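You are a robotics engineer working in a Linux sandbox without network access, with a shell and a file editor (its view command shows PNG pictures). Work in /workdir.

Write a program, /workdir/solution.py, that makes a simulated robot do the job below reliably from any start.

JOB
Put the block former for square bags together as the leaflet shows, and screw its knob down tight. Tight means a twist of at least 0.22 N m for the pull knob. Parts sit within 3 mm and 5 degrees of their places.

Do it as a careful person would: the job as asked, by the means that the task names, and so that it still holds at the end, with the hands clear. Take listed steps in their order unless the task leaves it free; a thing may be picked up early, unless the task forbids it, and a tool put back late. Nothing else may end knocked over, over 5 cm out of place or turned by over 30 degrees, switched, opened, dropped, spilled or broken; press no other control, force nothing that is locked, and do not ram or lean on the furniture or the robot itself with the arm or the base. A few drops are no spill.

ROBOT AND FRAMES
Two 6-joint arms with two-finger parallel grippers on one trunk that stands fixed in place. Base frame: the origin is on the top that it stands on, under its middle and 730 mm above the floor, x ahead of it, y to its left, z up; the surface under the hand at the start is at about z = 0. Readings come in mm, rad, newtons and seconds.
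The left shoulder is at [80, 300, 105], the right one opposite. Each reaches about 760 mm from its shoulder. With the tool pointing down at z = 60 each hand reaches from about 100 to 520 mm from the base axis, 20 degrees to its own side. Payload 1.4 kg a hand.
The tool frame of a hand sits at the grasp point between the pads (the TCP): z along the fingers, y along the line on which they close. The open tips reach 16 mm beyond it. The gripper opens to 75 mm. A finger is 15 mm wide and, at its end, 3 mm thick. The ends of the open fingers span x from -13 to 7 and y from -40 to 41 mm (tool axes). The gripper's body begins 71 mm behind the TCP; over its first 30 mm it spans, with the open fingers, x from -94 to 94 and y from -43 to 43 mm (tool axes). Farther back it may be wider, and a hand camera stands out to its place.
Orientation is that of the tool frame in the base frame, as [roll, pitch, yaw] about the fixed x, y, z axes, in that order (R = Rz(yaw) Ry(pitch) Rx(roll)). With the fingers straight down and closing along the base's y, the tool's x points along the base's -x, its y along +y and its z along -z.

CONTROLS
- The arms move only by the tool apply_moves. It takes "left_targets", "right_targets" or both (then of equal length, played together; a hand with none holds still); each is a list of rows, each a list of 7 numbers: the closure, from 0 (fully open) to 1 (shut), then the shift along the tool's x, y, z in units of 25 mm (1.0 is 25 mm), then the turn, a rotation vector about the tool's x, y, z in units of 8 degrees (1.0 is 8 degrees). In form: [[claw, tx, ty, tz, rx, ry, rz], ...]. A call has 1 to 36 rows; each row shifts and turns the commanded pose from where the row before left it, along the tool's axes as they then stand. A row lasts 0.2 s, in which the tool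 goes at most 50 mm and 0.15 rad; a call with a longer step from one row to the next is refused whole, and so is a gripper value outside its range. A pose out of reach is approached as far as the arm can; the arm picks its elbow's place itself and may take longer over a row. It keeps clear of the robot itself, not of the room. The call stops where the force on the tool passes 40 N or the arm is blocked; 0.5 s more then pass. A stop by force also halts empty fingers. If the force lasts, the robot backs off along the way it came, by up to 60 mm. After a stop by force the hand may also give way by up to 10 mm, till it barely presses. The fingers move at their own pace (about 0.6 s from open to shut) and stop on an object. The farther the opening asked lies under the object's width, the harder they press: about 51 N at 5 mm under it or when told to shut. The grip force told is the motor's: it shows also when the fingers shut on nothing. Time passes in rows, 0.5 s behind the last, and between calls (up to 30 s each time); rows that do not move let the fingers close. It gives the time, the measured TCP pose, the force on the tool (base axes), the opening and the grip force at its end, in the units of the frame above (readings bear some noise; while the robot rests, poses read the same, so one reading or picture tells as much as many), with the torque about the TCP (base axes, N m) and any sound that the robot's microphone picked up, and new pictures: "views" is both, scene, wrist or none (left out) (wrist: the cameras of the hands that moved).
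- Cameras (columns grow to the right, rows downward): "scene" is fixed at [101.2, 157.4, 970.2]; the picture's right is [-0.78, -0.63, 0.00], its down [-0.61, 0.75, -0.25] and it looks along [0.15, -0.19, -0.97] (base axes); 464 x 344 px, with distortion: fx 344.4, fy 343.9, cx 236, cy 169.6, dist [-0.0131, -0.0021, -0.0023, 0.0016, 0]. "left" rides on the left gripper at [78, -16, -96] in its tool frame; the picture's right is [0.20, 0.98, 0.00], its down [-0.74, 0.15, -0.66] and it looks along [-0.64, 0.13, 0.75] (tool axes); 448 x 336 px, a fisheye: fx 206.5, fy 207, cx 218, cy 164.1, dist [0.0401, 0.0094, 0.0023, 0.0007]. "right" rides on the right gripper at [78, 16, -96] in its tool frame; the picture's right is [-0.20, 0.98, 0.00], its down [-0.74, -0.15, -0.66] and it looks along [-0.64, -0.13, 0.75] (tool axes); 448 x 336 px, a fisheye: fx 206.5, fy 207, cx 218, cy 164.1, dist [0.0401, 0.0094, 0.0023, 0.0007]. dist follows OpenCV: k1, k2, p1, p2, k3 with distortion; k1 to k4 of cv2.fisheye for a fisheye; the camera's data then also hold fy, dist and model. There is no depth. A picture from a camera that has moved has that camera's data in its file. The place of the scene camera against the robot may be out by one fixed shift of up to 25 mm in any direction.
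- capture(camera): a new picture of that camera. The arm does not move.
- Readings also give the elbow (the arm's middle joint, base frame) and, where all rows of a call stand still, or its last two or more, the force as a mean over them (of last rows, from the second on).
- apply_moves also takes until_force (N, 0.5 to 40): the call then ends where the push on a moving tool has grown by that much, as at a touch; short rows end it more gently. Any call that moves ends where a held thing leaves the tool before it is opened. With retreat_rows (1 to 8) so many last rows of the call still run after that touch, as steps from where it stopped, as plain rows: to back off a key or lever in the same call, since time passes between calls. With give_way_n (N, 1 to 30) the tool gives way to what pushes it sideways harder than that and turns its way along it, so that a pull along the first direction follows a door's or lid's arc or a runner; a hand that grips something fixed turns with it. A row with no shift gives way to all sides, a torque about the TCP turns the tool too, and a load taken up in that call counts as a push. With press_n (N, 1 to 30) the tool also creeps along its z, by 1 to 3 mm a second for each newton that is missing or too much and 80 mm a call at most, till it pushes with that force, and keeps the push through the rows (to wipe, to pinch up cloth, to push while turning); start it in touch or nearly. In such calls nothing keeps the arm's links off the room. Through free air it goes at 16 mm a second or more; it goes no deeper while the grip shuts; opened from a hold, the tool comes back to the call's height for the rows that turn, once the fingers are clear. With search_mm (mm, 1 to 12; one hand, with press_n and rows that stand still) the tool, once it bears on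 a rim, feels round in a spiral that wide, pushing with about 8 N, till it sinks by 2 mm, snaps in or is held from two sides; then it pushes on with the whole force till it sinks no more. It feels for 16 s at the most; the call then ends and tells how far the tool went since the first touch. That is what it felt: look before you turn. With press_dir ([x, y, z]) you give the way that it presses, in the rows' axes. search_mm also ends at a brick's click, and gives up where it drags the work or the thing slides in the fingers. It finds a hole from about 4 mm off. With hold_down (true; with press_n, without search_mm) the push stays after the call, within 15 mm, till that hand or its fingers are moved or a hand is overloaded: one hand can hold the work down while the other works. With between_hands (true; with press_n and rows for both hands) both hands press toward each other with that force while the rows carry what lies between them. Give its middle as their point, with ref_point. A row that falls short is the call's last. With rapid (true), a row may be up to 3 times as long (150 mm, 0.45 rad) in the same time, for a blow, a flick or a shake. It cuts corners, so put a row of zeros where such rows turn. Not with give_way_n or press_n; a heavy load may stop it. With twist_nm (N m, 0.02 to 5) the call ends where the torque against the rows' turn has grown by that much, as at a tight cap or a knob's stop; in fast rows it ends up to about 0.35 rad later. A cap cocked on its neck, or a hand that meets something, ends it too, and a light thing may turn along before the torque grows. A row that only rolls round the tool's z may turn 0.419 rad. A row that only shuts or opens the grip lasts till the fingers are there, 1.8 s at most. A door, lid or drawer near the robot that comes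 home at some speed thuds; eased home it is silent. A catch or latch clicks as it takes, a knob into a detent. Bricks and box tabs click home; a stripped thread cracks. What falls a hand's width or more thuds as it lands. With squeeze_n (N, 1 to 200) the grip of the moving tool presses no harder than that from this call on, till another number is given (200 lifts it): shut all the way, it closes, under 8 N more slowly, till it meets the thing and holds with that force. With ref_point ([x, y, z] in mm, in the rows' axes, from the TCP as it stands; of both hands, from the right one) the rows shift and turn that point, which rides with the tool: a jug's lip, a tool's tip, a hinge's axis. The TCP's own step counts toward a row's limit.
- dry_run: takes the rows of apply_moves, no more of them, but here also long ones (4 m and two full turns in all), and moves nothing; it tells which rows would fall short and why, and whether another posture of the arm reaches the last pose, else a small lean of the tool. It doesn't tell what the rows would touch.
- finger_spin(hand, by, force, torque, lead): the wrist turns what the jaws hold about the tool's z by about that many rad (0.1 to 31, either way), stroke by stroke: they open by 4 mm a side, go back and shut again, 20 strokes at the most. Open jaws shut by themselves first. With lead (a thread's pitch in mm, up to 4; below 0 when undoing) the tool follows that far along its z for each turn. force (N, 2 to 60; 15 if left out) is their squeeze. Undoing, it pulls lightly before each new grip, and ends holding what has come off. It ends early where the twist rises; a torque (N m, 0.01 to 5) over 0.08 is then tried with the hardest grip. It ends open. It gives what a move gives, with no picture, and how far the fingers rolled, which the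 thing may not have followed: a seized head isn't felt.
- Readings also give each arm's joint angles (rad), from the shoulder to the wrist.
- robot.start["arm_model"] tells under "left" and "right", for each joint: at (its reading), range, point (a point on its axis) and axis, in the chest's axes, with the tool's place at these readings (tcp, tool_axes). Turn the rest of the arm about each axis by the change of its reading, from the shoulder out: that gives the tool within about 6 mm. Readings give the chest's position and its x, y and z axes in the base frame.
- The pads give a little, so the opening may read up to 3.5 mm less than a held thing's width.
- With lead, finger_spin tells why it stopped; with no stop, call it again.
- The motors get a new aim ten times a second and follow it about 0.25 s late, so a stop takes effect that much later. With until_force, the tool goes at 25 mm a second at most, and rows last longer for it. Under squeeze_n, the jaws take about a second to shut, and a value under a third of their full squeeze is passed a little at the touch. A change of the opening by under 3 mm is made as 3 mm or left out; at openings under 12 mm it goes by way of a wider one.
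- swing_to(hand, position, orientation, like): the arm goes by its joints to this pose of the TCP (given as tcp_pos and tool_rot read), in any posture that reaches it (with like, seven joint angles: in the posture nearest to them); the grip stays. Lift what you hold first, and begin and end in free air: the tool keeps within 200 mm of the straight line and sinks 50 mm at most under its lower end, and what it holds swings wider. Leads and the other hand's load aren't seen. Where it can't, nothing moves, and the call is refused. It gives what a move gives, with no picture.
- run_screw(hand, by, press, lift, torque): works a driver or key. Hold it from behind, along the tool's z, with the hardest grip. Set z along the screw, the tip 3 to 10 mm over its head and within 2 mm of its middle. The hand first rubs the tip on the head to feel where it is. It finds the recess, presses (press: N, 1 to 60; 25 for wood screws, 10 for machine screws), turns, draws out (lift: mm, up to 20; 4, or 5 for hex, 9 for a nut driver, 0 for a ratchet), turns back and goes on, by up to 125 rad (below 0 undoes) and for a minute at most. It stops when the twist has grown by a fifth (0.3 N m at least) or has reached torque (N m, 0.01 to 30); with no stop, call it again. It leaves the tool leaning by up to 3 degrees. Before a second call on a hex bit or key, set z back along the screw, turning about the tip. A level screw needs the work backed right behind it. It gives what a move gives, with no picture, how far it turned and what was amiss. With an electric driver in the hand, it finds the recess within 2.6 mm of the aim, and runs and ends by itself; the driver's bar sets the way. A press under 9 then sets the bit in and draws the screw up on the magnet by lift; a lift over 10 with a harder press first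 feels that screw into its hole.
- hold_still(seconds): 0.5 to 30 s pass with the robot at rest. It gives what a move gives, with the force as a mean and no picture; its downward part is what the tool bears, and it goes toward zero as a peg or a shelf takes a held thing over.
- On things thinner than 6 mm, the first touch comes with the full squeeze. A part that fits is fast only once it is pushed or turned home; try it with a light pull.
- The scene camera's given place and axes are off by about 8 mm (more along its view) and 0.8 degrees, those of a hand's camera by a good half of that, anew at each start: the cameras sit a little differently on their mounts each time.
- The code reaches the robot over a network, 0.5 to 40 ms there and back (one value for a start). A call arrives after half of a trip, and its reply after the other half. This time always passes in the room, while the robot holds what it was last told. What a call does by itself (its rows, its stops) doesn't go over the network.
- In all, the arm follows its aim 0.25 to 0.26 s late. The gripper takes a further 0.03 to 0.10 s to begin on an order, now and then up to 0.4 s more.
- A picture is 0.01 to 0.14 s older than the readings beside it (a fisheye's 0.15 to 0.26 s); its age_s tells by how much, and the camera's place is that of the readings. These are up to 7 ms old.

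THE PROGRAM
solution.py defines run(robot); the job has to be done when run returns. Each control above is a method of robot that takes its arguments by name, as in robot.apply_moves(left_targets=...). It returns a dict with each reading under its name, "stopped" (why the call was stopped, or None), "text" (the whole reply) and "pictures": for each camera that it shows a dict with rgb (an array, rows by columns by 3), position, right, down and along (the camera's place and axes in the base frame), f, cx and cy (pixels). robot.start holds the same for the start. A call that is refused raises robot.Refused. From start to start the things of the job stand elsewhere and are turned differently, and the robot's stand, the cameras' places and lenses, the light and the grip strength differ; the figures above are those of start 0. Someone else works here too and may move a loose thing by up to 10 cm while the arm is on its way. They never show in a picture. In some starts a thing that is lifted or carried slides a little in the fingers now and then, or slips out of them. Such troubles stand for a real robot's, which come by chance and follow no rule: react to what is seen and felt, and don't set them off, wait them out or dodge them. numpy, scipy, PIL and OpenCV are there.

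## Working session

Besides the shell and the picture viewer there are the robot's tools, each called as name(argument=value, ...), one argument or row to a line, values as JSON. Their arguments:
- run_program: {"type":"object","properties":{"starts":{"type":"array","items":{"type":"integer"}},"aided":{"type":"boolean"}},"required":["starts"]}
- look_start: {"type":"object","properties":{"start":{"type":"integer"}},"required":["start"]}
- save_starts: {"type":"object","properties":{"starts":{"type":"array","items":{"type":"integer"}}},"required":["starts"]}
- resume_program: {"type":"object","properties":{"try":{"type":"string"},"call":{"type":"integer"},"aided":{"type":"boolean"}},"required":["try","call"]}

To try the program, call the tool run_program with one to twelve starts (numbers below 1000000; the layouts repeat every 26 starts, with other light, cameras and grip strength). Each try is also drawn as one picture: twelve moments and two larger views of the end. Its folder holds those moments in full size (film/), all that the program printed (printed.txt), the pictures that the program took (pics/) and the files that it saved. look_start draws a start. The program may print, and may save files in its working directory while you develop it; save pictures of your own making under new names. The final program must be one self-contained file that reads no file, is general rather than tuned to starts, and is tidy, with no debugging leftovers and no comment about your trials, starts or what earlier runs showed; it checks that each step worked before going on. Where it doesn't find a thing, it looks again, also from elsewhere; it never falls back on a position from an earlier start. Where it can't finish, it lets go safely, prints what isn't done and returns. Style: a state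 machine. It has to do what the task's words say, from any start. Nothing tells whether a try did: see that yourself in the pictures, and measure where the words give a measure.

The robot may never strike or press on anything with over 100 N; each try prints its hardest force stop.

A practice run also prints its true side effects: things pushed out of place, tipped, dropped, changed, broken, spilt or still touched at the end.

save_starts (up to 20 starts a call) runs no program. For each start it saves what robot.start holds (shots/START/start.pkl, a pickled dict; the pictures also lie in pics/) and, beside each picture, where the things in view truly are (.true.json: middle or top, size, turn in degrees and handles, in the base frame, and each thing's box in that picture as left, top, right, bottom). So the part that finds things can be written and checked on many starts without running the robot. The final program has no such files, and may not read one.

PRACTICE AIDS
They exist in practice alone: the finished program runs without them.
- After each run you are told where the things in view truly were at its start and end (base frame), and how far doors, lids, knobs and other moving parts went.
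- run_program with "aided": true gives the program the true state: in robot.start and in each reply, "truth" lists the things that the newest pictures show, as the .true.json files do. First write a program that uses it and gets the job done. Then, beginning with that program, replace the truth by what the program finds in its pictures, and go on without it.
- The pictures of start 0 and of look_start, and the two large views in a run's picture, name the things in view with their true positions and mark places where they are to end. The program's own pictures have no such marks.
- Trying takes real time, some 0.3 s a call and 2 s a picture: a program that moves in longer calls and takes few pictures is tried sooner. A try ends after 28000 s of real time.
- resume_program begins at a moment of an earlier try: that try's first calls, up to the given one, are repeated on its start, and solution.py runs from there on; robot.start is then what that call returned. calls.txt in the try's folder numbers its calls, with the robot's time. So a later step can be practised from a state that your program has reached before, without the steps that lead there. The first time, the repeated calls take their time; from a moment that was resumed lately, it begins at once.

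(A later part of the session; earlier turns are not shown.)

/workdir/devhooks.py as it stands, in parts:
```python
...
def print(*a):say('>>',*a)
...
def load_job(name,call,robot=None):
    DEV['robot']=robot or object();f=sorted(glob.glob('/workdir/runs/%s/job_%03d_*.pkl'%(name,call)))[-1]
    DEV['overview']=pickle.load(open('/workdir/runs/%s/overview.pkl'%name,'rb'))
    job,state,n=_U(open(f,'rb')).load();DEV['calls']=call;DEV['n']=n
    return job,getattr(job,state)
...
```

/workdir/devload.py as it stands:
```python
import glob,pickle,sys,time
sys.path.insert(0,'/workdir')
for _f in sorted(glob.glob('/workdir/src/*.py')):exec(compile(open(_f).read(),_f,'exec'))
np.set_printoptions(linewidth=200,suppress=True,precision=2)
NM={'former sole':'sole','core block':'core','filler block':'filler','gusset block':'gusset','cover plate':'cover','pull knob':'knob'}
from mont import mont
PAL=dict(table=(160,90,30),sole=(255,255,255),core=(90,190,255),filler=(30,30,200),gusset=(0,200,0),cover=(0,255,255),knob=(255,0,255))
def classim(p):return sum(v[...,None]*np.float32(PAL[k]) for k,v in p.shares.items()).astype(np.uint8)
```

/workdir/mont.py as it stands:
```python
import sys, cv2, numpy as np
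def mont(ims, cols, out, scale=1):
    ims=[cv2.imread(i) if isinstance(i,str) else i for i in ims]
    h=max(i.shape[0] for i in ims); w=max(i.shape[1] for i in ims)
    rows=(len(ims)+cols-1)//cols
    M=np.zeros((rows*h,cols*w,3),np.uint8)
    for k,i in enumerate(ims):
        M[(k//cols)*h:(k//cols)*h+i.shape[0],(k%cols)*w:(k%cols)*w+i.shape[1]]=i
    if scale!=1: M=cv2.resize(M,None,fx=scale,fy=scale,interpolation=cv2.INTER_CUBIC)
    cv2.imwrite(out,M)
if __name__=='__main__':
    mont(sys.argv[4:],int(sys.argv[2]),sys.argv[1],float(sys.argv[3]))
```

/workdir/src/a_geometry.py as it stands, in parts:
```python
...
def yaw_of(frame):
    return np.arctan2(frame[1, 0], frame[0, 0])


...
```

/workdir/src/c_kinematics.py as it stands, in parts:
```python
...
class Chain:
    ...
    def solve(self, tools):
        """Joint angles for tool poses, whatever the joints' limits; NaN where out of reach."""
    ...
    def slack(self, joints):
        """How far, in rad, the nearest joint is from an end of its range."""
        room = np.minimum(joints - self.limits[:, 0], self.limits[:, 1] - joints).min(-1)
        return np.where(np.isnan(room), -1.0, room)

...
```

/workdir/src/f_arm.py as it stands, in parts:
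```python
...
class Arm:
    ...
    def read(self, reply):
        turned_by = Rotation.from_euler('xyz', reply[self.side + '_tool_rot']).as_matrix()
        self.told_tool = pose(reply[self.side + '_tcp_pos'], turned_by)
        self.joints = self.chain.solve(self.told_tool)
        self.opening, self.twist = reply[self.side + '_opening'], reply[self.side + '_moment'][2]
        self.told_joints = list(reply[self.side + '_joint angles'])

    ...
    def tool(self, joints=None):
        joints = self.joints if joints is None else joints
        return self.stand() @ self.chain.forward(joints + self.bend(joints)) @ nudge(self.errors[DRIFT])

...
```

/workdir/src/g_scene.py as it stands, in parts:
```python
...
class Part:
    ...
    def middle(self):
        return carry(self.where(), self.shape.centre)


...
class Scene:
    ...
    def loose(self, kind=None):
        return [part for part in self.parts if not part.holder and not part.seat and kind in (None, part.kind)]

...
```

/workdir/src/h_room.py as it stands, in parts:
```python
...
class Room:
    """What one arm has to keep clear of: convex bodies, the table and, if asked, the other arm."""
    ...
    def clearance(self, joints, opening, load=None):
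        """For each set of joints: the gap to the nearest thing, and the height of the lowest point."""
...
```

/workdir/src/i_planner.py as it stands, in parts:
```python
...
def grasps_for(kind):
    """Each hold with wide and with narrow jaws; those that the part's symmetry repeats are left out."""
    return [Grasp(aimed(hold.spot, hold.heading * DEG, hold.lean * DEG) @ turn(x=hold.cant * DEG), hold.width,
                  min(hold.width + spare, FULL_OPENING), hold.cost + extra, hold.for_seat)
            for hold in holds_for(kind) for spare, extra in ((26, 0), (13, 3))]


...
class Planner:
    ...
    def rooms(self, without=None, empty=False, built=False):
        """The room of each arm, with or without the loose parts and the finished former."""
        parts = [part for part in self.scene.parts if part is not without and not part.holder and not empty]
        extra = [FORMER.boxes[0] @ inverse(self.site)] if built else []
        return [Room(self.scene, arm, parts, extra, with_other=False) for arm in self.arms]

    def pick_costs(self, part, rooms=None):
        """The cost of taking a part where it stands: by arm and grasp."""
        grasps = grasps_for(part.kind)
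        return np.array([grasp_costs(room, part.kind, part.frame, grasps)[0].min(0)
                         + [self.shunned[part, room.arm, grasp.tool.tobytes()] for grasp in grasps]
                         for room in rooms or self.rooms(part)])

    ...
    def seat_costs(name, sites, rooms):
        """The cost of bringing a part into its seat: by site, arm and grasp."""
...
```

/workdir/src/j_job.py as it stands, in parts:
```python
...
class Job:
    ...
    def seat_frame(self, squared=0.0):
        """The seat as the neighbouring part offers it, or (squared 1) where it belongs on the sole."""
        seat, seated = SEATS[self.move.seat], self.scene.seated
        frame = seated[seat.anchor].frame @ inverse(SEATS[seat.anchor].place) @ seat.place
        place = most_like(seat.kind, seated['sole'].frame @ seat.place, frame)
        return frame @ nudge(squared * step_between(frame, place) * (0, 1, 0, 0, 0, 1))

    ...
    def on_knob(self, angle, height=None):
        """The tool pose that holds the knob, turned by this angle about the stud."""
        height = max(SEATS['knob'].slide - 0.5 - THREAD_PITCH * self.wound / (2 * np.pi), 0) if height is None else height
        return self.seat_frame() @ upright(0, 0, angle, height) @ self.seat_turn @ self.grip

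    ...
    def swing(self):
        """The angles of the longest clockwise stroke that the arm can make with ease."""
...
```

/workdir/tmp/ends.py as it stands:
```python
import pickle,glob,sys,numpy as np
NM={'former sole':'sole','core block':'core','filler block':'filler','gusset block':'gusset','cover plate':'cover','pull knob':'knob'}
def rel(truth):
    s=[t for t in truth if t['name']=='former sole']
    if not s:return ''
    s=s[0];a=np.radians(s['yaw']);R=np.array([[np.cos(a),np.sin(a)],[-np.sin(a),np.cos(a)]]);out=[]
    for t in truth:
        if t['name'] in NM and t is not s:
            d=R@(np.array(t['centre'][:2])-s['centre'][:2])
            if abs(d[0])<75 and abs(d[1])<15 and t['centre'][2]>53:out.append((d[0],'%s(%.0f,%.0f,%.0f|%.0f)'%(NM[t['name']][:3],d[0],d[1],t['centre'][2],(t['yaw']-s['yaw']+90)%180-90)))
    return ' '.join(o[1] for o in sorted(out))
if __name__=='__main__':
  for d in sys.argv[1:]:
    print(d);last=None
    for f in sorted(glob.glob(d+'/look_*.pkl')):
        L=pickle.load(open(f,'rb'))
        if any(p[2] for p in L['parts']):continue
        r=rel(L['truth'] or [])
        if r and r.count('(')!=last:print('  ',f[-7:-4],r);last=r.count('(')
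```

```bash
cd /workdir && rm -rf runs/023_* runs/012_* runs/011_* && df -h . | tail -1; grep -nE 'wound|REPLY|>>' runs/024_start35/log.txt | sed -n '22,90p' | cut -c1-150; echo; grep -nE 'wound|REPLY|>>' runs/024_start32/log.txt | sed -n '8,90p' | cut -c1-150
```

```text
/dev/vda        252G  1.9G   80G   3% /
309:[518 t954]   wound 600 twist 0.00
313:[525 t975]   wound 744 twist 0.00
317:[529 t985] REPLY apply_moves stopped in row 4 (left hand): the torque grew by the amount asked; the commanded pose is now the measured one []
318:[532 t988]   wound 774 twist 0.00
323:[551 t1016]   wound 774 twist 0.01
327:[555 t1024] REPLY apply_moves stopped in row 5 (left hand): the torque grew by the amount asked; the commanded pose is now the measured one []
328:[558 t1026]   wound 804 twist 0.01
333:[576 t1052]   wound 804 twist -0.03
337:[580 t1060] REPLY apply_moves stopped in row 5 (left hand): the torque grew by the amount asked; the commanded pose is now the measured one []
338:[583 t1063]   wound 834 twist -0.03
343:[601 t1089]   wound 834 twist 0.02
347:[605 t1097] REPLY apply_moves stopped in row 4 (left hand): the torque grew by the amount asked; the commanded pose is now the measured one []
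348:[608 t1100]   wound 864 twist 0.02
353:[626 t1126]   wound 864 twist 0.00
357:[630 t1134] REPLY apply_moves stopped in row 4 (left hand): the torque grew by the amount asked; the commanded pose is now the measured one []
358:[633 t1136]   wound 894 twist 0.00
363:[651 t1163]   wound 894 twist 0.05
367:[657 t1181]   wound 1037 twist 0.05
371:[661 t1192] REPLY apply_moves stopped in row 5 (left hand): the torque grew by the amount asked; the commanded pose is now the measured one []
372:[664 t1194]   wound 1067 twist 0.05
377:[682 t1221]   wound 1067 twist 0.03
381:[686 t1228] REPLY apply_moves stopped in row 4 (left hand): the torque grew by the amount asked; the commanded pose is now the measured one []
382:[689 t1231]   wound 1097 twist 0.03
387:[707 t1258]   wound 1097 twist -0.02
391:[711 t1265] REPLY apply_moves stopped in row 4 (left hand): the torque grew by the amount asked; the commanded pose is now the measured one []
392:[714 t1268]   wound 1127 twist -0.02
397:[732 t1294]   wound 1127 twist 0.00
401:[736 t1304] REPLY apply_moves stopped in row 4 (left hand): the torque grew by the amount asked; the commanded pose is now the measured one []
402:[739 t1307]   wound 1157 twist 0.00
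407:[757 t1334]   wound 1157 twist 0.00
411:[761 t1341] REPLY apply_moves stopped in row 4 (left hand): the torque grew by the amount asked; the commanded pose is now the measured one []
412:[764 t1344]   wound 1187 twist 0.00
417:[782 t1370]   wound 1187 twist 0.00
421:[786 t1377] REPLY apply_moves stopped in row 4 (left hand): the torque grew by the amount asked; the commanded pose is now the measured one []
422:[789 t1380]   wound 1217 twist 0.00
427:[807 t1405]   wound 1217 twist -0.02
431:[811 t1413] REPLY apply_moves stopped in row 4 (left hand): the torque grew by the amount asked; the commanded pose is now the measured one []
432:[814 t1416]   wound 1247 twist -0.02
437:[832 t1442]   wound 1247 twist 0.00
441:[836 t1452] REPLY apply_moves stopped in row 4 (left hand): the torque grew by the amount asked; the commanded pose is now the measured one []
442:[839 t1455]   wound 1277 twist 0.00
447:[857 t1481]   wound 1277 twist 0.03
451:[861 t1488] REPLY apply_moves stopped in row 4 (left hand): the torque grew by the amount asked; the commanded pose is now the measured one []
452:[864 t1490]   wound 1307 twist 0.03
457:[882 t1517]   wound 1307 twist 0.00
461:[890 t1538]   wound 1445 twist 0.00
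465:[896 t1558]   wound 1583 twist 0.00
469:[900 t1572] REPLY apply_moves stopped in row 15 (left hand): the torque grew by the amount asked; the commanded pose is now the measured one []
470:[903 t1575]   wound 1659 twist 0.00
476:[916 t1594]   wound 1659 twist 0.54
478:[917 t1600] >> Not done: the knob does not sit right

190:[317 t529] >> the right hand takes the cover to its seat
215:[351 t580] >> the right hand takes the knob to its seat
243:[399 t666]   wound 164 twist 0.00
247:[407 t681]   wound 194 twist 0.00
251:[414 t692]   wound 224 twist 0.00
255:[422 t716]   wound 368 twist 0.00
259:[429 t739]   wound 512 twist 0.00
263:[435 t749]   wound 542 twist 0.00
267:[443 t774]   wound 686 twist 0.00
271:[449 t784]   wound 716 twist 0.00
275:[457 t811]   wound 860 twist 0.00
279:[463 t820]   wound 890 twist 0.00
283:[470 t832]   wound 920 twist 0.00
287:[478 t856]   wound 1058 twist 0.00
291:[484 t866]   wound 1088 twist 0.00
295:[490 t876]   wound 1118 twist 0.00
299:[495 t885] REPLY apply_moves stopped in row 4 (right hand): the torque grew by the amount asked; the commanded pose is now the measured one []
300:[498 t888]   wound 1148 twist 0.00
305:[515 t915]   wound 1148 twist 0.00
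307:[515 t915] >> wind: a pose is out of reach for the right arm
308:[515 t915]   wound 1148 twist 0.00
319:[536 t967]   wound 1291 twist 0.00
323:[543 t990]   wound 1435 twist 0.00
327:[549 t999]   wound 1465 twist 0.00
331:[555 t1009]   wound 1495 twist 0.00
335:[561 t1018]   wound 1525 twist 0.00
339:[567 t1028]   wound 1555 twist 0.00
343:[573 t1037]   wound 1585 twist 0.00
347:[581 t1051]   wound 1615 twist 0.00
351:[587 t1061]   wound 1645 twist 0.00
355:[594 t1073]   wound 1675 twist 0.00
359:[600 t1082]   wound 1705 twist 0.00
363:[606 t1092]   wound 1735 twist 0.00
367:[612 t1101]   wound 1765 twist 0.00
371:[618 t1111]   wound 1795 twist 0.00
375:[624 t1120]   wound 1825 twist 0.00
379:[630 t1129]   wound 1855 twist 0.00
383:[636 t1139]   wound 1885 twist 0.00
387:[642 t1149]   wound 1915 twist 0.00
391:[650 t1163]   wound 1945 twist 0.00
395:[656 t1172]   wound 1975 twist 0.00
399:[662 t1182]   wound 2005 twist 0.00
403:[668 t1192]   wound 2035 twist 0.00
407:[674 t1201]   wound 2065 twist 0.00
411:[680 t1211]   wound 2095 twist 0.00
415:[688 t1225]   wound 2125 twist 0.00
419:[694 t1234]   wound 2155 twist 0.00
423:[701 t1246]   wound 2185 twist 0.00
427:[707 t1255]   wound 2215 twist 0.00
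431:[714 t1267]   wound 2245 twist 0.00
435:[720 t1276]   wound 2275 twist 0.00
439:[726 t1285]   wound 2305 twist 0.00
443:[733 t1298]   wound 2335 twist 0.00
447:[739 t1315] REPLY apply_moves stopped in row 5 (right hand): the torque grew by the amount asked; the commanded pose is now the measured one []
448:[742 t1318]   wound 2365 twist 0.00
454:[754 t1338]   wound 2365 twist 0.45
456:[755 t1343] >> Not done: the core does not sit right; the second filler does not sit right; the first filler does not sit right; the first gusset 
```

```bash
cd /workdir && cat src/b_shapes.py | sed -n 1,257p
```

```text
# ----------------------------------------------------------------------------
# Shapes: convex pieces to hide things behind, and edges to match in pictures
# ----------------------------------------------------------------------------
def box(low, high):
    """The six planes (outward normal, offset) that bound a box."""
    return np.c_[np.vstack([np.eye(3), -np.eye(3)]), np.r_[-np.asarray(high), low]]


class Shape:
    def __init__(self, pieces, edges=(), spacing=3.0, outline_only=False, boxy=True):
        self.outline_only = outline_only
        self.corners = [np.asarray(piece, float) for piece in pieces]
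        self.planes = [np.unique(ConvexHull(c).equations.round(5), axis=0) for c in self.corners]
        every = np.vstack(self.corners)
        self.low, self.high = every.min(0), every.max(0)
        self.boxes = [box(piece.min(0), piece.max(0)) for piece in ([every] if boxy else self.corners)]
        hull = every[ConvexHull(every).vertices]
        self.skeleton = np.unique(((hull[:, None] + hull[None]) / 2).reshape(-1, 3), axis=0) if len(hull) < 30 else hull
        self.centre = (self.low + self.high) / 2
        self.radius = length(self.high - self.low) / 2
        self.edges = np.asarray(edges, float).reshape(-1, 2, 3)
        points, along, owner = [], [], []
        for index, (start, end) in enumerate(self.edges):
            size = length(end - start)
            count = max(1, round(size / spacing))
            for fraction in (np.arange(count) + 0.5) / count:
                points.append(start + fraction * (end - start))
                along.append((end - start) / size)
                owner.append(index)
        self.points, self.along, self.owner = np.array(points), np.array(along), np.array(owner)

    def entry(self, eye, rays, grow=0.0):
        """Where each ray from the eye enters the shape, in ray lengths (inf: never)."""
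        nearest = np.full(len(rays), np.inf)
        for planes in self.planes:
            gap = planes[:, :3] @ eye + planes[:, 3] - grow
            rate = (planes[:, :3] / -(gap[:, None] + 1e-9)) @ rays.T
            facing = gap > 0
            enter = rate[facing].min(0, initial=1e9)
            hit = (enter > 0) & (enter > rate[~facing].max(0, initial=0))
            nearest[hit] = np.minimum(nearest[hit], 1 / enter[hit])
        return nearest


def at_height(outline, z):
    return [(x, y, z) for x, y in outline]


def prism(outline, bottom, top):
    return at_height(outline, bottom) + at_height(outline, top)


def loop(points, closed=True):
    return list(zip(points, points[1:] + points[:1] if closed else points[1:]))


def risers(outline, bottom, top):
    return list(zip(at_height(outline, bottom), at_height(outline, top)))


def rectangle(x0, x1, y0, y1):
    return [(x0, y0), (x1, y0), (x1, y1), (x0, y1)]


def square(half):
    return rectangle(-half, half, -half, half)


def circle(radius, sides=16):
    return [(radius * np.cos(a), radius * np.sin(a)) for a in np.arange(sides) * 2 * np.pi / sides]


def mirrored(outline):
    return [(x, -y) for x, y in outline]


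def prism_edges(outline, bottom, top):
    return loop(at_height(outline, bottom)) + loop(at_height(outline, top)) + risers(outline, bottom, top)


def pierced_slab(half_x, half_y, half_hole, bottom, top):
    """The pieces of a slab with a square hole through its middle."""
    return [prism(outline, bottom, top) for outline in (
        rectangle(-half_x, -half_hole, -half_y, half_y), rectangle(half_hole, half_x, -half_y, half_y),
        rectangle(-half_x, half_x, -half_y, -half_hole), rectangle(-half_x, half_x, half_hole, half_y))]


def turned(profile, sides):
    """Pieces and edges of a many-sided body, from (radius, height) pairs."""
    rings = [at_height(circle(radius, sides), z) for radius, z in profile]
    edges = [edge for ring in rings for edge in loop(ring)]
    return [sum(rings, [])], edges + [edge for low, high in zip(rings, rings[1:]) for edge in zip(low, high)]


# ----------------------------------------------------------------------------
# The parts of the block former: z up from the foot, x along the row of blocks
# ----------------------------------------------------------------------------
BLOCK_HEIGHT, HALF_WIDTH, HALF_LENGTH = 100.0, 25.0, 69.6
PLATE_HEIGHT, COVER_HEIGHT, STUD_TOP = 6.0, 12.0, 125.0


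def tongue(face, side):
    """The piece and the edges of a dovetail tongue with tapered ends."""
    def outline(neck, wide, depth):
        return [(face, -neck), (face + side * depth, -wide), (face + side * depth, wide), (face, neck)]
    full, end = outline(7.0, 10.6, 8.0), outline(5.1, 8.6, 6.1)
    rings = [at_height(end, 0), at_height(full, 6), at_height(full, BLOCK_HEIGHT - 6), at_height(end, BLOCK_HEIGHT)]
    edges = [edge for ring in rings for edge in loop(ring, False)]
    return sum(rings, []), edges + [edge for low, high in zip(rings, rings[1:]) for edge in zip(low, high)]


def cheeks(face):
    """Half the outline of a grooved face, from its corner inward, and the pieces beside the groove."""
    half = [(face, HALF_WIDTH), (face, 7.8), (face + 8.5, 11.3)]
    cheek = half + [(face + 8.5, HALF_WIDTH)]
    return half, [prism(outline, 0, BLOCK_HEIGHT) for outline in (cheek, mirrored(cheek))]


def core_shape():
    (front, front_edges), (back, back_edges) = tongue(19, 1), tongue(-19, -1)
    edges = front_edges + back_edges + risers(rectangle(-19, 19, -HALF_WIDTH, HALF_WIDTH), 0, BLOCK_HEIGHT)
    side = [(19, 5.1), (19, HALF_WIDTH), (-19, HALF_WIDTH), (-19, 5.1)]
    for z in (0, BLOCK_HEIGHT):
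        edges += loop(at_height(side, z), False) + loop(at_height(mirrored(side), z), False)
        edges += loop(at_height(square(6.6), z))
    return Shape(pierced_slab(19, HALF_WIDTH, 6.6, 0, BLOCK_HEIGHT) + [front, back], edges)


def filler_shape():
    (nose, edges), (groove, pieces) = tongue(8, 1), cheeks(-16)
    half = [(8, 5.1), (8, HALF_WIDTH)] + groove
    for z in (0, BLOCK_HEIGHT):
        edges += loop(at_height(half + mirrored(half)[::-1], z), False)
    edges += risers(half[1:] + mirrored(half[1:]), 0, BLOCK_HEIGHT)
    return Shape(pieces + [nose, prism(rectangle(-7.5, 8, -HALF_WIDTH, HALF_WIDTH), 0, BLOCK_HEIGHT)], edges)


def gusset_shape():
    groove, pieces = cheeks(-13)
    half = [(13, 19), (13, HALF_WIDTH)] + groove
    wing = [(-4.5, 0), (4, 0), (13, 19), (13, HALF_WIDTH), (-4.5, HALF_WIDTH)]
    pieces += [prism(outline, 0, BLOCK_HEIGHT) for outline in (wing, mirrored(wing))]
    return Shape(pieces, prism_edges([(4, 0)] + half + mirrored(half)[::-1], 0, BLOCK_HEIGHT))


def cover_shape():
    edges = prism_edges(rectangle(-HALF_LENGTH, HALF_LENGTH, -HALF_WIDTH, HALF_WIDTH), 0, COVER_HEIGHT)
    edges += loop(at_height(square(6.7), 0)) + loop(at_height(square(6.7), COVER_HEIGHT))
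    return Shape(pierced_slab(HALF_LENGTH, HALF_WIDTH, 6.7, 0, COVER_HEIGHT), edges)


def sole_shape():
    plate = rectangle(-HALF_LENGTH, HALF_LENGTH, -HALF_WIDTH, HALF_WIDTH)
    tip = at_height(square(3.8), 115.7)
    pieces = [prism(plate, 0, PLATE_HEIGHT), prism(square(6), PLATE_HEIGHT, 112.7) + tip,
              prism(circle(4, 8), 115.7, STUD_TOP)]
    return Shape(pieces, prism_edges(plate, 0, PLATE_HEIGHT) + prism_edges(square(6), PLATE_HEIGHT, 112.7), boxy=False)


def knob_shape():
    neck, neck_edges = turned([(11, 0), (11, 13)], 16)
    head, head_edges = turned([(11, 13), (19, 18), (19, 30.5), (15.3, 35)], 12)
    return Shape(neck + head, neck_edges + head_edges, outline_only=True)


# ----------------------------------------------------------------------------
# The hand, in the tool frame
# ----------------------------------------------------------------------------
FULL_OPENING = 75.0
FINGER_FRONT = [(5.8, 2.8, 15.7), (6.2, 5.1, 1.5), (7.1, 7.1, -13.5), (8.3, 14.2, -33.5), (9, 24, -56), (9, 24, -65)]
FINGER_BACK = [(-5.8, 0.7, 16.4), (-19.1, 0.7, 1.2), (-29, 0.7, -13.5), (-41, 0.7, -33.5), (-60, 0.7, -56),
               (-88, 0.7, -65)]


@functools.lru_cache(maxsize=None)
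def hand_shape(opening):
    """The fingers and their carriage; the edges are the outline of the fingers' ends."""
    pieces, edges = [prism(rectangle(-94, 10, -52, 52), -92, -65)], []
    for side in (1, -1):
        front, back = [[(x, side * (y + opening / 2), z) for x, y, z in line] for line in (FINGER_FRONT, FINGER_BACK)]
        inner = [(x - 1.2, b[1], z + 0.7) for (x, _, z), b in zip(front, back)]
        pieces += [front[a:b] + back[a:b] + inner[a:b] for a, b in ((0, 2), (1, 3), (2, 4), (3, 6))]
        edges += loop(front[3::-1] + inner[:1] + back[:3], False)
    return Shape(pieces, edges, spacing=2.0)


SHAPES = {'sole': sole_shape(), 'core': core_shape(), 'filler': filler_shape(), 'gusset': gusset_shape(),
          'cover': cover_shape(), 'knob': knob_shape()}
SYMMETRY = {'sole': np.pi, 'core': np.pi, 'filler': 2 * np.pi, 'gusset': 2 * np.pi, 'cover': np.pi, 'knob': np.pi / 6}


# The directions in a part that point down when it stands, or lies fallen, on the table
UNDERSIDES = {'sole': [-UP, (0, 0.985, 0.174)], 'core': [-UP, (0, 1, 0), (1, 0, 0), (0.874, 0.486, 0)],
              'filler': [-UP, (0, 1, 0), (1, 0, 0), (-1, 0, 0)], 'gusset': [-UP, (0, 1, 0), (1, 0, 0), (-1, 0, 0)],
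              'cover': [-UP], 'knob': [-UP, UP, (0.966, 0.259, 0), (0.884, 0.237, -0.403)]}


@functools.lru_cache(maxsize=None)
def alike(kind):
    """The turns of a part that leave it as it is; the blocks and the cover are the same either way up."""
    turns = [turn(z=yaw) for yaw in np.arange(0, 6.28, SYMMETRY[kind])]
    flips = [spun(each, SHAPES[kind].centre, np.pi, np.eye(3)[0]) for each in turns if kind not in ('sole', 'knob')]
    return np.array(turns + flips)


def laid(kind, frame, underside):
    """A pose, tipped about the part's middle and lowered until that side rests on the table."""
    shape, down = SHAPES[kind], frame[:3, :3] @ underside
    axis = np.cross(down, -UP) + (1e-9, 0, 0)
    frame = spun(frame, carry(frame, shape.centre), np.arctan2(length(axis), -down[2]), axis / length(axis))
    return shift(z=-carry(frame, np.vstack(shape.corners))[:, 2].min()) @ frame


def at_rest(kind, frame):
    """The nearest pose in which a part can rest on the table."""
    undersides = np.vstack([alike(kind)[:, :3, :3] @ underside for underside in UNDERSIDES[kind]])
    return laid(kind, frame, undersides[(undersides @ frame[2, :3]).argmin()])


@functools.lru_cache(maxsize=None)
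def resting_poses(kind, spacing):
    """For each way to rest, standing first: the poses round the origin, so many degrees apart."""
    result = []
    for underside in UNDERSIDES[kind]:
        frame = laid(kind, pose(-SHAPES[kind].centre), underside)
        repeats = np.sum(alike(kind)[:, :3, :3] @ underside @ underside > 0.99)
        result.append(np.array([turn(z=yaw * DEG) @ frame for yaw in np.arange(0, 360 / repeats, spacing)]))
    return result


def is_standing(kind, frame):
    return (frame @ alike(kind))[:, 2, 2].max() > 0.95


def most_like(kind, frame, model):
    """Of the poses that a part's symmetry makes equal, the one turned most like the model."""
    return max(frame @ alike(kind), key=lambda option: (option[:3, :3] * model[:3, :3]).sum())


# The leaflet is a tent whose printed face looks toward its -y
LEAFLET_FRONT, LEAFLET_RIDGE, LEAFLET_HALF = np.array([0, -96.0, 0]), np.array([0, 38.0, 265]), 210.0
LEAFLET_YELLOW = [(-149, 89), (-49, 73), (51, 111), (150, 69)]
LEAFLET = Shape([[np.add(point, (x, 0, 0)) for x in (-LEAFLET_HALF, LEAFLET_HALF)
                  for point in (LEAFLET_FRONT, LEAFLET_RIDGE, -LEAFLET_FRONT)]])

# Where each part belongs on the sole, in the leaflet's order: the seat that it fits onto, how far
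# it slides from first touch to its seat, and its play there (mm along, across and up; degrees)
Seat = collections.namedtuple('Seat', 'kind place anchor slide play')
SEATS = {
    'sole': Seat('sole', np.eye(4), None, 0.0, None),
    'core': Seat('core', shift(z=PLATE_HEIGHT), 'sole', STUD_TOP - PLATE_HEIGHT, (0.5, 0.5, 0.2, 2.5)),
    'first filler': Seat('filler', upright(35.5, 0, 0, PLATE_HEIGHT), 'core', BLOCK_HEIGHT, (0.6, 0.6, 0.2, 1.5)),
    'second filler': Seat('filler', upright(-35.5, 0, np.pi, PLATE_HEIGHT), 'core', BLOCK_HEIGHT, (0.6, 0.6, 0.2, 1.5)),
    'first gusset': Seat('gusset', upright(57, 0, 0, PLATE_HEIGHT), 'first filler', BLOCK_HEIGHT, (0.6, 0.6, 0.2, 1.5)),
    'second gusset': Seat('gusset', upright(-57, 0, np.pi, PLATE_HEIGHT), 'second filler', BLOCK_HEIGHT, (0.6, 0.6, 0.2, 1.5)),
    'cover': Seat('cover', shift(z=PLATE_HEIGHT + BLOCK_HEIGHT), 'core', 19.0, (0.7, 0.7, 0.2, 2.5)),
    'knob': Seat('knob', shift(z=PLATE_HEIGHT + BLOCK_HEIGHT + COVER_HEIGHT), 'cover', 7.0, (0.7, 0.7, 3.0, 10.0))}
```

```bash
cd /workdir && cat > tmp/sw.py <<'E'
exec(open('/workdir/devload.py').read());exec(open('/workdir/devhooks.py').read());print=builtins.print
for name in ['024_start32','024_start35','024_start38','024_start41']:
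    fs=sorted(glob.glob('runs/%s/job_*_wind.pkl'%name))
    for f in fs[1],fs[len(fs)//2],fs[-1]:
        job,st=load_job(name,int(f.split('job_')[1][:3]))
        print(name,f[-22:],job.arm.side,job.seat_frame()[:2,3],yaw_of(job.seat_frame())/DEG,len(job.swing()))
        for arm in job.rig.arms:
            angles=np.arange(180,-180,-6)*DEG
            joints=np.nan_to_num(arm.solve(np.array([job.on_knob(a) for a in angles])))
            gaps=Room(job.scene,arm,job.scene.loose(),with_other=False).clearance(joints,KNOB_OPENING)[:,0]
            sl=arm.chain.slack(joints)
            lim=np.minimum(joints-arm.chain.limits[:,0],arm.chain.limits[:,1]-joints).argmin(1)
            print('  ',arm.side[0],''.join(str(l) if s<=.09 else 'g' if g<=10 else '.' for s,g,l in zip(sl,gaps,lim)))
print(job.arm.chain.limits)
for name in ['024_start35','024_start38','024_start41','024_start32']:
    J=pickle.load(open('runs/%s/joints.pkl'%name,'rb'))
    print(name,[(j['call'],j['rows'],round(j['moment'][2],2)) for j in J if j['call']>(520 if name[-2:]=='35' else 480)][:70])
E
OMP_NUM_THREADS=1 python3 tmp/sw.py; grep -n '' runs/024_start35/calls.txt | sed -n '525,532p' | cut -c1-300
```

```text
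024_start32 2/job_399_064_wind.pkl right [172.57 -79.02] -94.40510882408793 5
   l 333355555555555555333333333333333g.................333333333
   r 333...........................g.....333555555555555555555555
024_start32 2/job_581_092_wind.pkl right [169.68 -70.11] -100.61022175151449 4
   l 333555555555555555333333333333.ggg..................33333333
   r 3...........................ggg....3355555555555555555555553
024_start32 2/job_733_116_wind.pkl right [177.86 -83.22] -111.72963208956813 25
   l 35555555555555533333333333333....................33333333333
   r ..................................3355555555555555555555553.
024_start35 5/job_497_084_wind.pkl left [197.72 -21.09] -89.65866503894378 25
   l 53333333...........................3333333355555555555555555
   r ..............33333355555555555555555555333333..............
024_start35 5/job_657_099_wind.pkl left [201.39 -19.79] -92.09009891566232 24
   l 5333333............................3333333555555555555555555
   r ..............3333335555555555555555555533333...............
024_start35 5/job_896_119_wind.pkl left [202.46 -16.66] -92.44525606338931 24
   l 5333333............................3333333555555555555555555
   r ...............333335555555555555555555533333...............
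024_start38 8/job_423_078_wind.pkl right [ 201.   -106.91] -61.872196336485544 25
   l 332222222222222222222233333333333..................333333333
   r 553333...............................33335555555555555555555
024_start38 8/job_464_084_wind.pkl right [ 199.83 -106.21] -64.72383117345741 24
   l 33332222222222222223333333333333...................333333333
   r 53333................................33355555555555555555555
024_start38 8/job_506_090_wind.pkl right [ 197.73 -105.77] -66.83636433341664 25
   l 3333322222222222253333333333333....................333333333
   r 5333.................................33355555555555555555555
024_start41 1/job_420_068_wind.pkl left [151.7   72.68] -75.60906652294744 25
   l 555555555555555333gggggg...........................335555555
   r ...............gggggg.3333333333555555555555555533333333333.
024_start41 1/job_452_073_wind.pkl left [153.01  72.63] -77.63641061589101 25
   l 55555555555555533.ggggg...........................3335555555
   r ...............gggggg.333333333555555555555555553333333333..
024_start41 1/job_491_079_wind.pkl left [154.58  73.86] -78.8185057163119 24
   l 5555555555555533..ggggg............................355555555
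   r ...............ggggg..333333333555555555555555553333333333..
[[-2.58  3.02]
 [-1.54  2.06]
 [ 0.03  3.05]
 [-1.54  1.54]
 [ 0.03  3.11]
 [-2.06  2.06]]
024_start35 [(521, 8, -0.11), (522, 2, -0.09), (523, 26, 0.13), (524, 2, 0.02), (525, 2, -0.06), (526, 27, -0.07), (527, 1, -0.12), (528, 2, -0.05), (530, 2, -0.12), (531, 2, -0.04), (533, 14, 0.1), (534, 1, 0.08), (535, 8, -0.05), (536, 8, -0.06), (537, 2, -0.01), (538, 5, 0.14), (539, 4, 0.13), (540, 4, 0.12), (541, 4, 0.13), (542, 4, 0.12), (543, 4, 0.16), (544, 4, 0.12), (545, 4, 0.13), (546, 4, 0.1), (547, 4, 0.1), (548, 4, 0.13), (549, 4, 0.13), (550, 3, -0.03), (551, 2, -0.04), (552, 15, -0.06), (553, 1, -0.1), (554, 2, -0.01), (556, 2, -0.12), (557, 2, -0.06), (559, 14, 0.08), (560, 1, 0.11), (561, 8, 0.05), (562, 2, 0.03), (563, 5, 0.13), (564, 4, 0.14), (565, 4, 0.1), (566, 4, 0.13), (567, 4, 0.11), (568, 4, 0.14), (569, 4, 0.14), (570, 4, 0.13), (571, 4, 0.12), (572, 4, 0.16), (573, 4, 0.13), (574, 4, 0.09), (575, 3, 0.0), (576, 2, -0.02), (577, 15, -0.05), (578, 1, -0.07), (579, 2, -0.04), (581, 2, -0.12), (582, 2, -0.08), (584, 14, 0.07), (585, 1, 0.07), (586, 8, 0.06), (587, 2, 0.07), (588, 5, 0.14), (589, 4, 0.14), (590, 4, 0.11), (591, 4, 0.1), (592, 4, 0.14), (593, 4, 0.13), (594, 4, 0.12), (595, 4, 0.1), (596, 4, 0.12)]
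024_start38 [(481, 8, 0.09), (482, 2, 0.0), (483, 24, 0.1), (484, 2, 0.07), (485, 2, 0.04), (486, 27, -0.08), (487, 1, -0.06), (488, 7, 0.09), (489, 2, 0.04), (490, 25, 0.12), (491, 2, 0.06), (492, 2, 0.02), (493, 27, -0.06), (494, 1, -0.07), (495, 7, 0.09), (496, 2, 0.08), (497, 25, 0.09), (498, 2, 0.02), (499, 2, -0.03), (500, 27, -0.05), (501, 1, -0.05), (502, 8, 0.05), (503, 2, 0.02), (504, 25, 0.26), (505, 2, 0.03), (506, 2, 0.03), (507, 27, -0.06), (508, 1, -0.11), (509, 8, 0.04), (510, 2, 0.08), (512, 2, -0.2), (513, 2, -0.09), (515, 14, 0.09), (516, 1, 0.06), (517, 8, 0.06), (518, 8, 0.02), (519, 2, 0.07), (520, 4, 0.41), (521, 4, 0.49), (522, 4, 0.51), (523, 4, 0.53), (524, 4, 0.65), (525, 3, 0.03), (526, 2, 0.02), (527, 8, -0.07), (528, 1, -0.1), (529, 18, 0.02)]
024_start41 [(481, 2, -0.05), (482, 24, 0.11), (483, 2, -0.05), (484, 2, -0.08), (485, 27, -0.09), (486, 1, -0.03), (487, 7, -0.06), (488, 2, -0.07), (489, 25, 0.09), (490, 2, 0.01), (491, 2, 0.01), (492, 27, -0.08), (493, 1, -0.1), (494, 2, -0.11), (496, 2, -0.23), (497, 2, -0.09), (499, 14, -0.07), (500, 1, -0.08), (501, 7, -0.06), (502, 7, -0.03), (503, 2, -0.04), (504, 4, 0.39), (505, 4, 0.34), (506, 4, 0.46), (507, 4, 0.52), (508, 4, 0.55), (509, 3, 0.03), (510, 2, -0.03), (511, 8, 0.06), (512, 1, 0.11), (513, 19, -0.05)]
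024_start32 [(481, 2, 0.11), (482, 4, 0.14), (483, 2, 0.01), (484, 2, -0.02), (485, 14, -0.05), (486, 1, -0.03), (487, 2, -0.07), (488, 5, 0.15), (489, 2, 0.06), (490, 2, 0.01), (491, 14, -0.01), (492, 1, -0.01), (493, 8, -0.01), (494, 2, 0.0), (496, 2, -0.04), (497, 2, -0.06), (499, 27, -0.1), (500, 1, -0.1), (501, 2, -0.03), (502, 5, 0.08), (503, 4, 0.09), (504, 4, 0.11), (505, 4, 0.11), (506, 4, 0.08), (507, 4, 0.1), (508, 4, 0.11), (509, 4, 0.08), (510, 4, 0.11), (511, 4, 0.11), (512, 4, 0.1), (513, 4, 0.12), (514, 3, -0.04), (515, 2, 0.02), (516, 2, -0.07), (517, 2, -0.01), (518, 8, -0.04), (519, 19, 0.06), (520, 21, 0.04), (521, 1, 0.09), (522, 21, -0.08), (523, 2, 0.04), (524, 31, -0.05), (525, 1, -0.11), (526, 8, 0.07), (527, 4, 0.1), (528, 3, 0.03), (529, 3, 0.08), (530, 14, -0.03), (531, 1, -0.03), (532, 7, -0.04), (533, 2, 0.01), (534, 26, 0.11), (535, 2, -0.07), (536, 2, -0.01), (537, 27, -0.1), (538, 1, -0.05), (539, 9, -0.01), (540, 2, -0.05), (541, 26, 0.11), (542, 2, 0.02), (543, 2, 0.0), (544, 14, 0.06), (545, 1, 0.05), (546, 2, 0.02), (547, 4, 0.14), (548, 2, 0.01), (549, 2, 0.01), (550, 14, -0.06), (551, 1, -0.03), (552, 2, -0.07)]
525:525 975.0 s apply_moves
526:526 981.0 s apply_moves
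527:527 981.7 s apply_moves
528:528 983.8 s apply_moves
529:529 985.1 s apply_moves
530:530 986.0 s apply_moves
531:531 987.1 s apply_moves
532:532 987.9 s swing_to
```

```bash
cd /workdir && sed -n '/^\[236 /,/^\[295 /p' runs/024_start38/log.txt | cut -c1-250 | grep -v -E 'creep|settle'; cat > tmp/q.py <<'E'
exec(open('/workdir/devload.py').read());exec(open('/workdir/devhooks.py').read());print=builtins.print
for call in 236,260,284,286,290:
    job,st=load_job('024_start38',call)
    print(call,st.__name__,[(p.kind,p.middle().round().tolist(),round(yaw_of(p.frame)/DEG)) for p in job.scene.loose()])
    g=job.scene.loose('gusset')[0];pl=job.planner
    pk=pl.pick_costs(g);G=grasps_for('gusset')
    print(pk.min(1),[(G[i].tool[:3,3].round().tolist(),G[i].tool[:3,2].round(2).tolist(),G[i].width,pk[0,i].round(1)) for i in np.argsort(pk[0])[:4]])
    seat=pl.seat_costs('first gusset',pl.site,pl.rooms())[0];print('seat',seat.min(1),'direct',(pk+seat).min())
    print('empty',pl.pick_costs(g,pl.rooms(empty=True)).min(1), 'clutter',job.scene.cluttered[10:70,30:130].mean())
E
OMP_NUM_THREADS=1 python3 tmp/q.py
```

```text
[236 t387] look 45 l gus= s0.63 c0.98 u1, fil= s0.60 c0.66 u1, cor= s0.78 c0.81 u0, sol= s0.82 c-0.12 u1, fil= s0.79 c0.67 u0 
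[236 t387]   MISFIT ccor[0.3, -0.1, 0.5] ffil[0.7, -0.2, 0.4] sfil[0.6, -0.4, 0.3] sgus[0.6, -0.1, 0.0] | TRUE gus(-56,0,56|-1) fil(-35,-1,56|-1) cor(-1,-1,56|-1) fil(35,-1,56|-1)
[236 t387] STATE plan
[236 t387] >> the left hand takes the knob to a free spot
[236 t387] STATE approach
[239 t397] look 46 l gus s0.69 c0.98 u4, kno s0.81 c0.91 u1 
[239 t397] STATE grasp
[242 t400] look 47 l gus s0.70 c0.99 u3, kno s0.77 c0.91 u0 
[250 t410] look 48 l kno* s0.63 c0.85 u1, gus s0.70 c0.98 u11 
[250 t410] STATE set_down
[252 t418] look 49 l kno* s0.63 c0.86 u1, gus= s0.73 c0.99 u2, fil= s0.58 c0.81 u0, cor= s0.64 c0.77 u1, sol= FAIL s0.51 c0.01 u3, fil= s0.83 c0.72 u0 
[256 t423] STATE release
[260 t428] look 50 l kno s0.78 c0.94 u3, gus= s0.69 c0.98 u1, fil= s0.61 c0.77 u1, cor= s0.74 c0.72 u1, sol= s0.72 c0.16 u2, fil= s0.72 c0.55 u0 
[260 t428]   MISFIT ccor[0.3, -0.1, 0.4] ffil[0.9, -0.2, 0.5] sfil[0.3, -0.5, 0.3] sgus[0.4, -0.2, 0.1] | TRUE gus(-56,0,56|-1) fil(-35,-1,56|-1) cor(-1,-1,56|-1) fil(35,-1,56|-1)
[260 t428] STATE plan
[260 t428] >> the left hand takes the cover to a free spot
[260 t428] STATE approach
[263 t436] look 51 l cov s0.91 c0.98 u6 
[263 t436] STATE grasp
[266 t440] look 52 l cov s0.91 c0.98 u6 
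[274 t449] look 53 l cov* s0.90 c0.98 u0 
[274 t449] STATE set_down
[276 t456] look 54 l cov* s0.91 c0.98 u0, gus= s0.57 c0.98 u3, fil= FAIL s0.00 c-4.86 u0, cor= FAIL s0.34 c0.07 u4, sol= FAIL s0.34 c-0.29 u1, fil= FAIL s0.00 c-6.84 u0 
[280 t461] STATE release
[284 t466] look 55 l cov s0.90 c0.98 u2, gus= s0.65 c0.98 u4, fil= FAIL s0.75 c0.01 u0, cor= s0.84 c0.81 u0, sol= FAIL s0.45 c-0.25 u2 
[284 t466]   MISFIT ccor[0.3, -0.1, 0.4] ffil[1.0, -0.2, 0.5] sfil[0.3, -0.5, 0.3] sgus[0.2, -0.2, 0.1] | TRUE gus(-56,0,56|-1) fil(-35,-1,56|-1) cor(-1,-1,56|-1) fil(35,-1,56|-1)
[284 t466] STATE plan
[284 t466] >> plan: the gusset cannot be taken
[284 t466] STATE recover
[284 t466] STATE seek
[286 t470] look 56 l gus= s0.70 c0.98 u1, fil= s0.73 c0.55 u0, cor= s0.87 c0.85 u0, sol= s0.72 c-0.09 u1, fil= s0.84 c0.45 u0 
[286 t470] STATE plan
[286 t470] >> plan: the gusset cannot be taken
[286 t470] STATE recover
[286 t470] STATE seek
[288 t475] look 57 l gus= s0.67 c0.97 u0, fil= s0.63 c0.63 u0, cor= s0.71 c0.73 u0, sol= FAIL s0.32 c-0.07 u0, fil= s0.82 c0.62 u0 
[288 t475] STATE plan
[288 t475] >> plan: the gusset cannot be taken
[288 t475] STATE recover
[288 t475] STATE seek
[290 t484] look 58 l kno s0.73 c0.93 u1 
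[290 t484] STATE plan
[290 t484] >> the left hand takes the gusset to its seat
[290 t484] STATE approach
[293 t490] look 59 l gus s0.82 c0.98 u0, gus= s0.63 c0.98 u0, fil= s0.71 c0.52 u0, cor= s0.74 c0.83 u0, sol= FAIL s0.47 c-0.44 u1, fil= s0.91 c0.62 u0 
[293 t490] STATE grasp
236 approach [('gusset', [366.0, 243.0, 50.0], -51), ('knob', [414.0, 313.0, 17.0], -8), ('cover', [222.0, 308.0, 6.0], 110)]
[0.13 6.  ] [([2.0, 0.0, 87.0], [0.48, 0.0, -0.87], 50.0, np.float64(0.1)), ([2.0, 0.0, 87.0], [0.41, 0.0, -0.91], 50.0, np.float64(0.2)), ([2.0, 0.0, 87.0], [0.57, 0.0, -0.82], 50.0, np.float64(0.5)), ([2.0, 0.0, 87.0], [0.21, 0.0, -0.98], 50.0, np.float64(1.0))]
seat [inf inf] direct inf
empty [0.13 6.  ] clutter 0.31933333333333336
260 approach [('gusset', [366.0, 243.0, 50.0], -51), ('knob', [269.0, -20.0, 17.0], -67), ('cover', [222.0, 308.0, 6.0], 110)]
[0.13 6.  ] [([2.0, 0.0, 87.0], [0.48, 0.0, -0.87], 50.0, np.float64(0.1)), ([2.0, 0.0, 87.0], [0.41, 0.0, -0.91], 50.0, np.float64(0.2)), ([2.0, 0.0, 87.0], [0.57, 0.0, -0.82], 50.0, np.float64(0.5)), ([2.0, 0.0, 87.0], [0.21, 0.0, -0.98], 50.0, np.float64(1.0))]
seat [inf inf] direct inf
empty [0.13 6.  ] clutter 0.31933333333333336
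284 seek [('gusset', [366.0, 243.0, 50.0], -51), ('knob', [269.0, -20.0, 17.0], -67), ('cover', [190.0, 100.0, 6.0], -30)]
[0.13 6.  ] [([2.0, 0.0, 87.0], [0.48, 0.0, -0.87], 50.0, np.float64(0.1)), ([2.0, 0.0, 87.0], [0.41, 0.0, -0.91], 50.0, np.float64(0.2)), ([2.0, 0.0, 87.0], [0.57, 0.0, -0.82], 50.0, np.float64(0.5)), ([2.0, 0.0, 87.0], [0.21, 0.0, -0.98], 50.0, np.float64(1.0))]
seat [inf inf] direct inf
empty [0.13 6.  ] clutter 0.31933333333333336
286 seek [('gusset', [366.0, 243.0, 50.0], -51), ('knob', [269.0, -20.0, 17.0], -67), ('cover', [190.0, 100.0, 6.0], -30)]
[0.13 6.  ] [([2.0, 0.0, 87.0], [0.48, 0.0, -0.87], 50.0, np.float64(0.1)), ([2.0, 0.0, 87.0], [0.41, 0.0, -0.91], 50.0, np.float64(0.2)), ([2.0, 0.0, 87.0], [0.57, 0.0, -0.82], 50.0, np.float64(0.5)), ([2.0, 0.0, 87.0], [0.21, 0.0, -0.98], 50.0, np.float64(1.0))]
seat [inf inf] direct inf
empty [0.13 6.  ] clutter 0.31933333333333336
290 approach [('gusset', [365.0, 243.0, 50.0], -51), ('knob', [269.0, -20.0, 17.0], -67), ('cover', [190.0, 100.0, 6.0], -30)]
[0.13 6.  ] [([2.0, 0.0, 87.0], [0.48, 0.0, -0.87], 50.0, np.float64(0.1)), ([2.0, 0.0, 87.0], [0.41, 0.0, -0.91], 50.0, np.float64(0.2)), ([2.0, 0.0, 87.0], [0.57, 0.0, -0.82], 50.0, np.float64(0.5)), ([2.0, 0.0, 87.0], [0.21, 0.0, -0.98], 50.0, np.float64(1.0))]
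seat [3.36  inf] direct 3.491392067937511
empty [0.13 6.  ] clutter 0.31933333333333336
```

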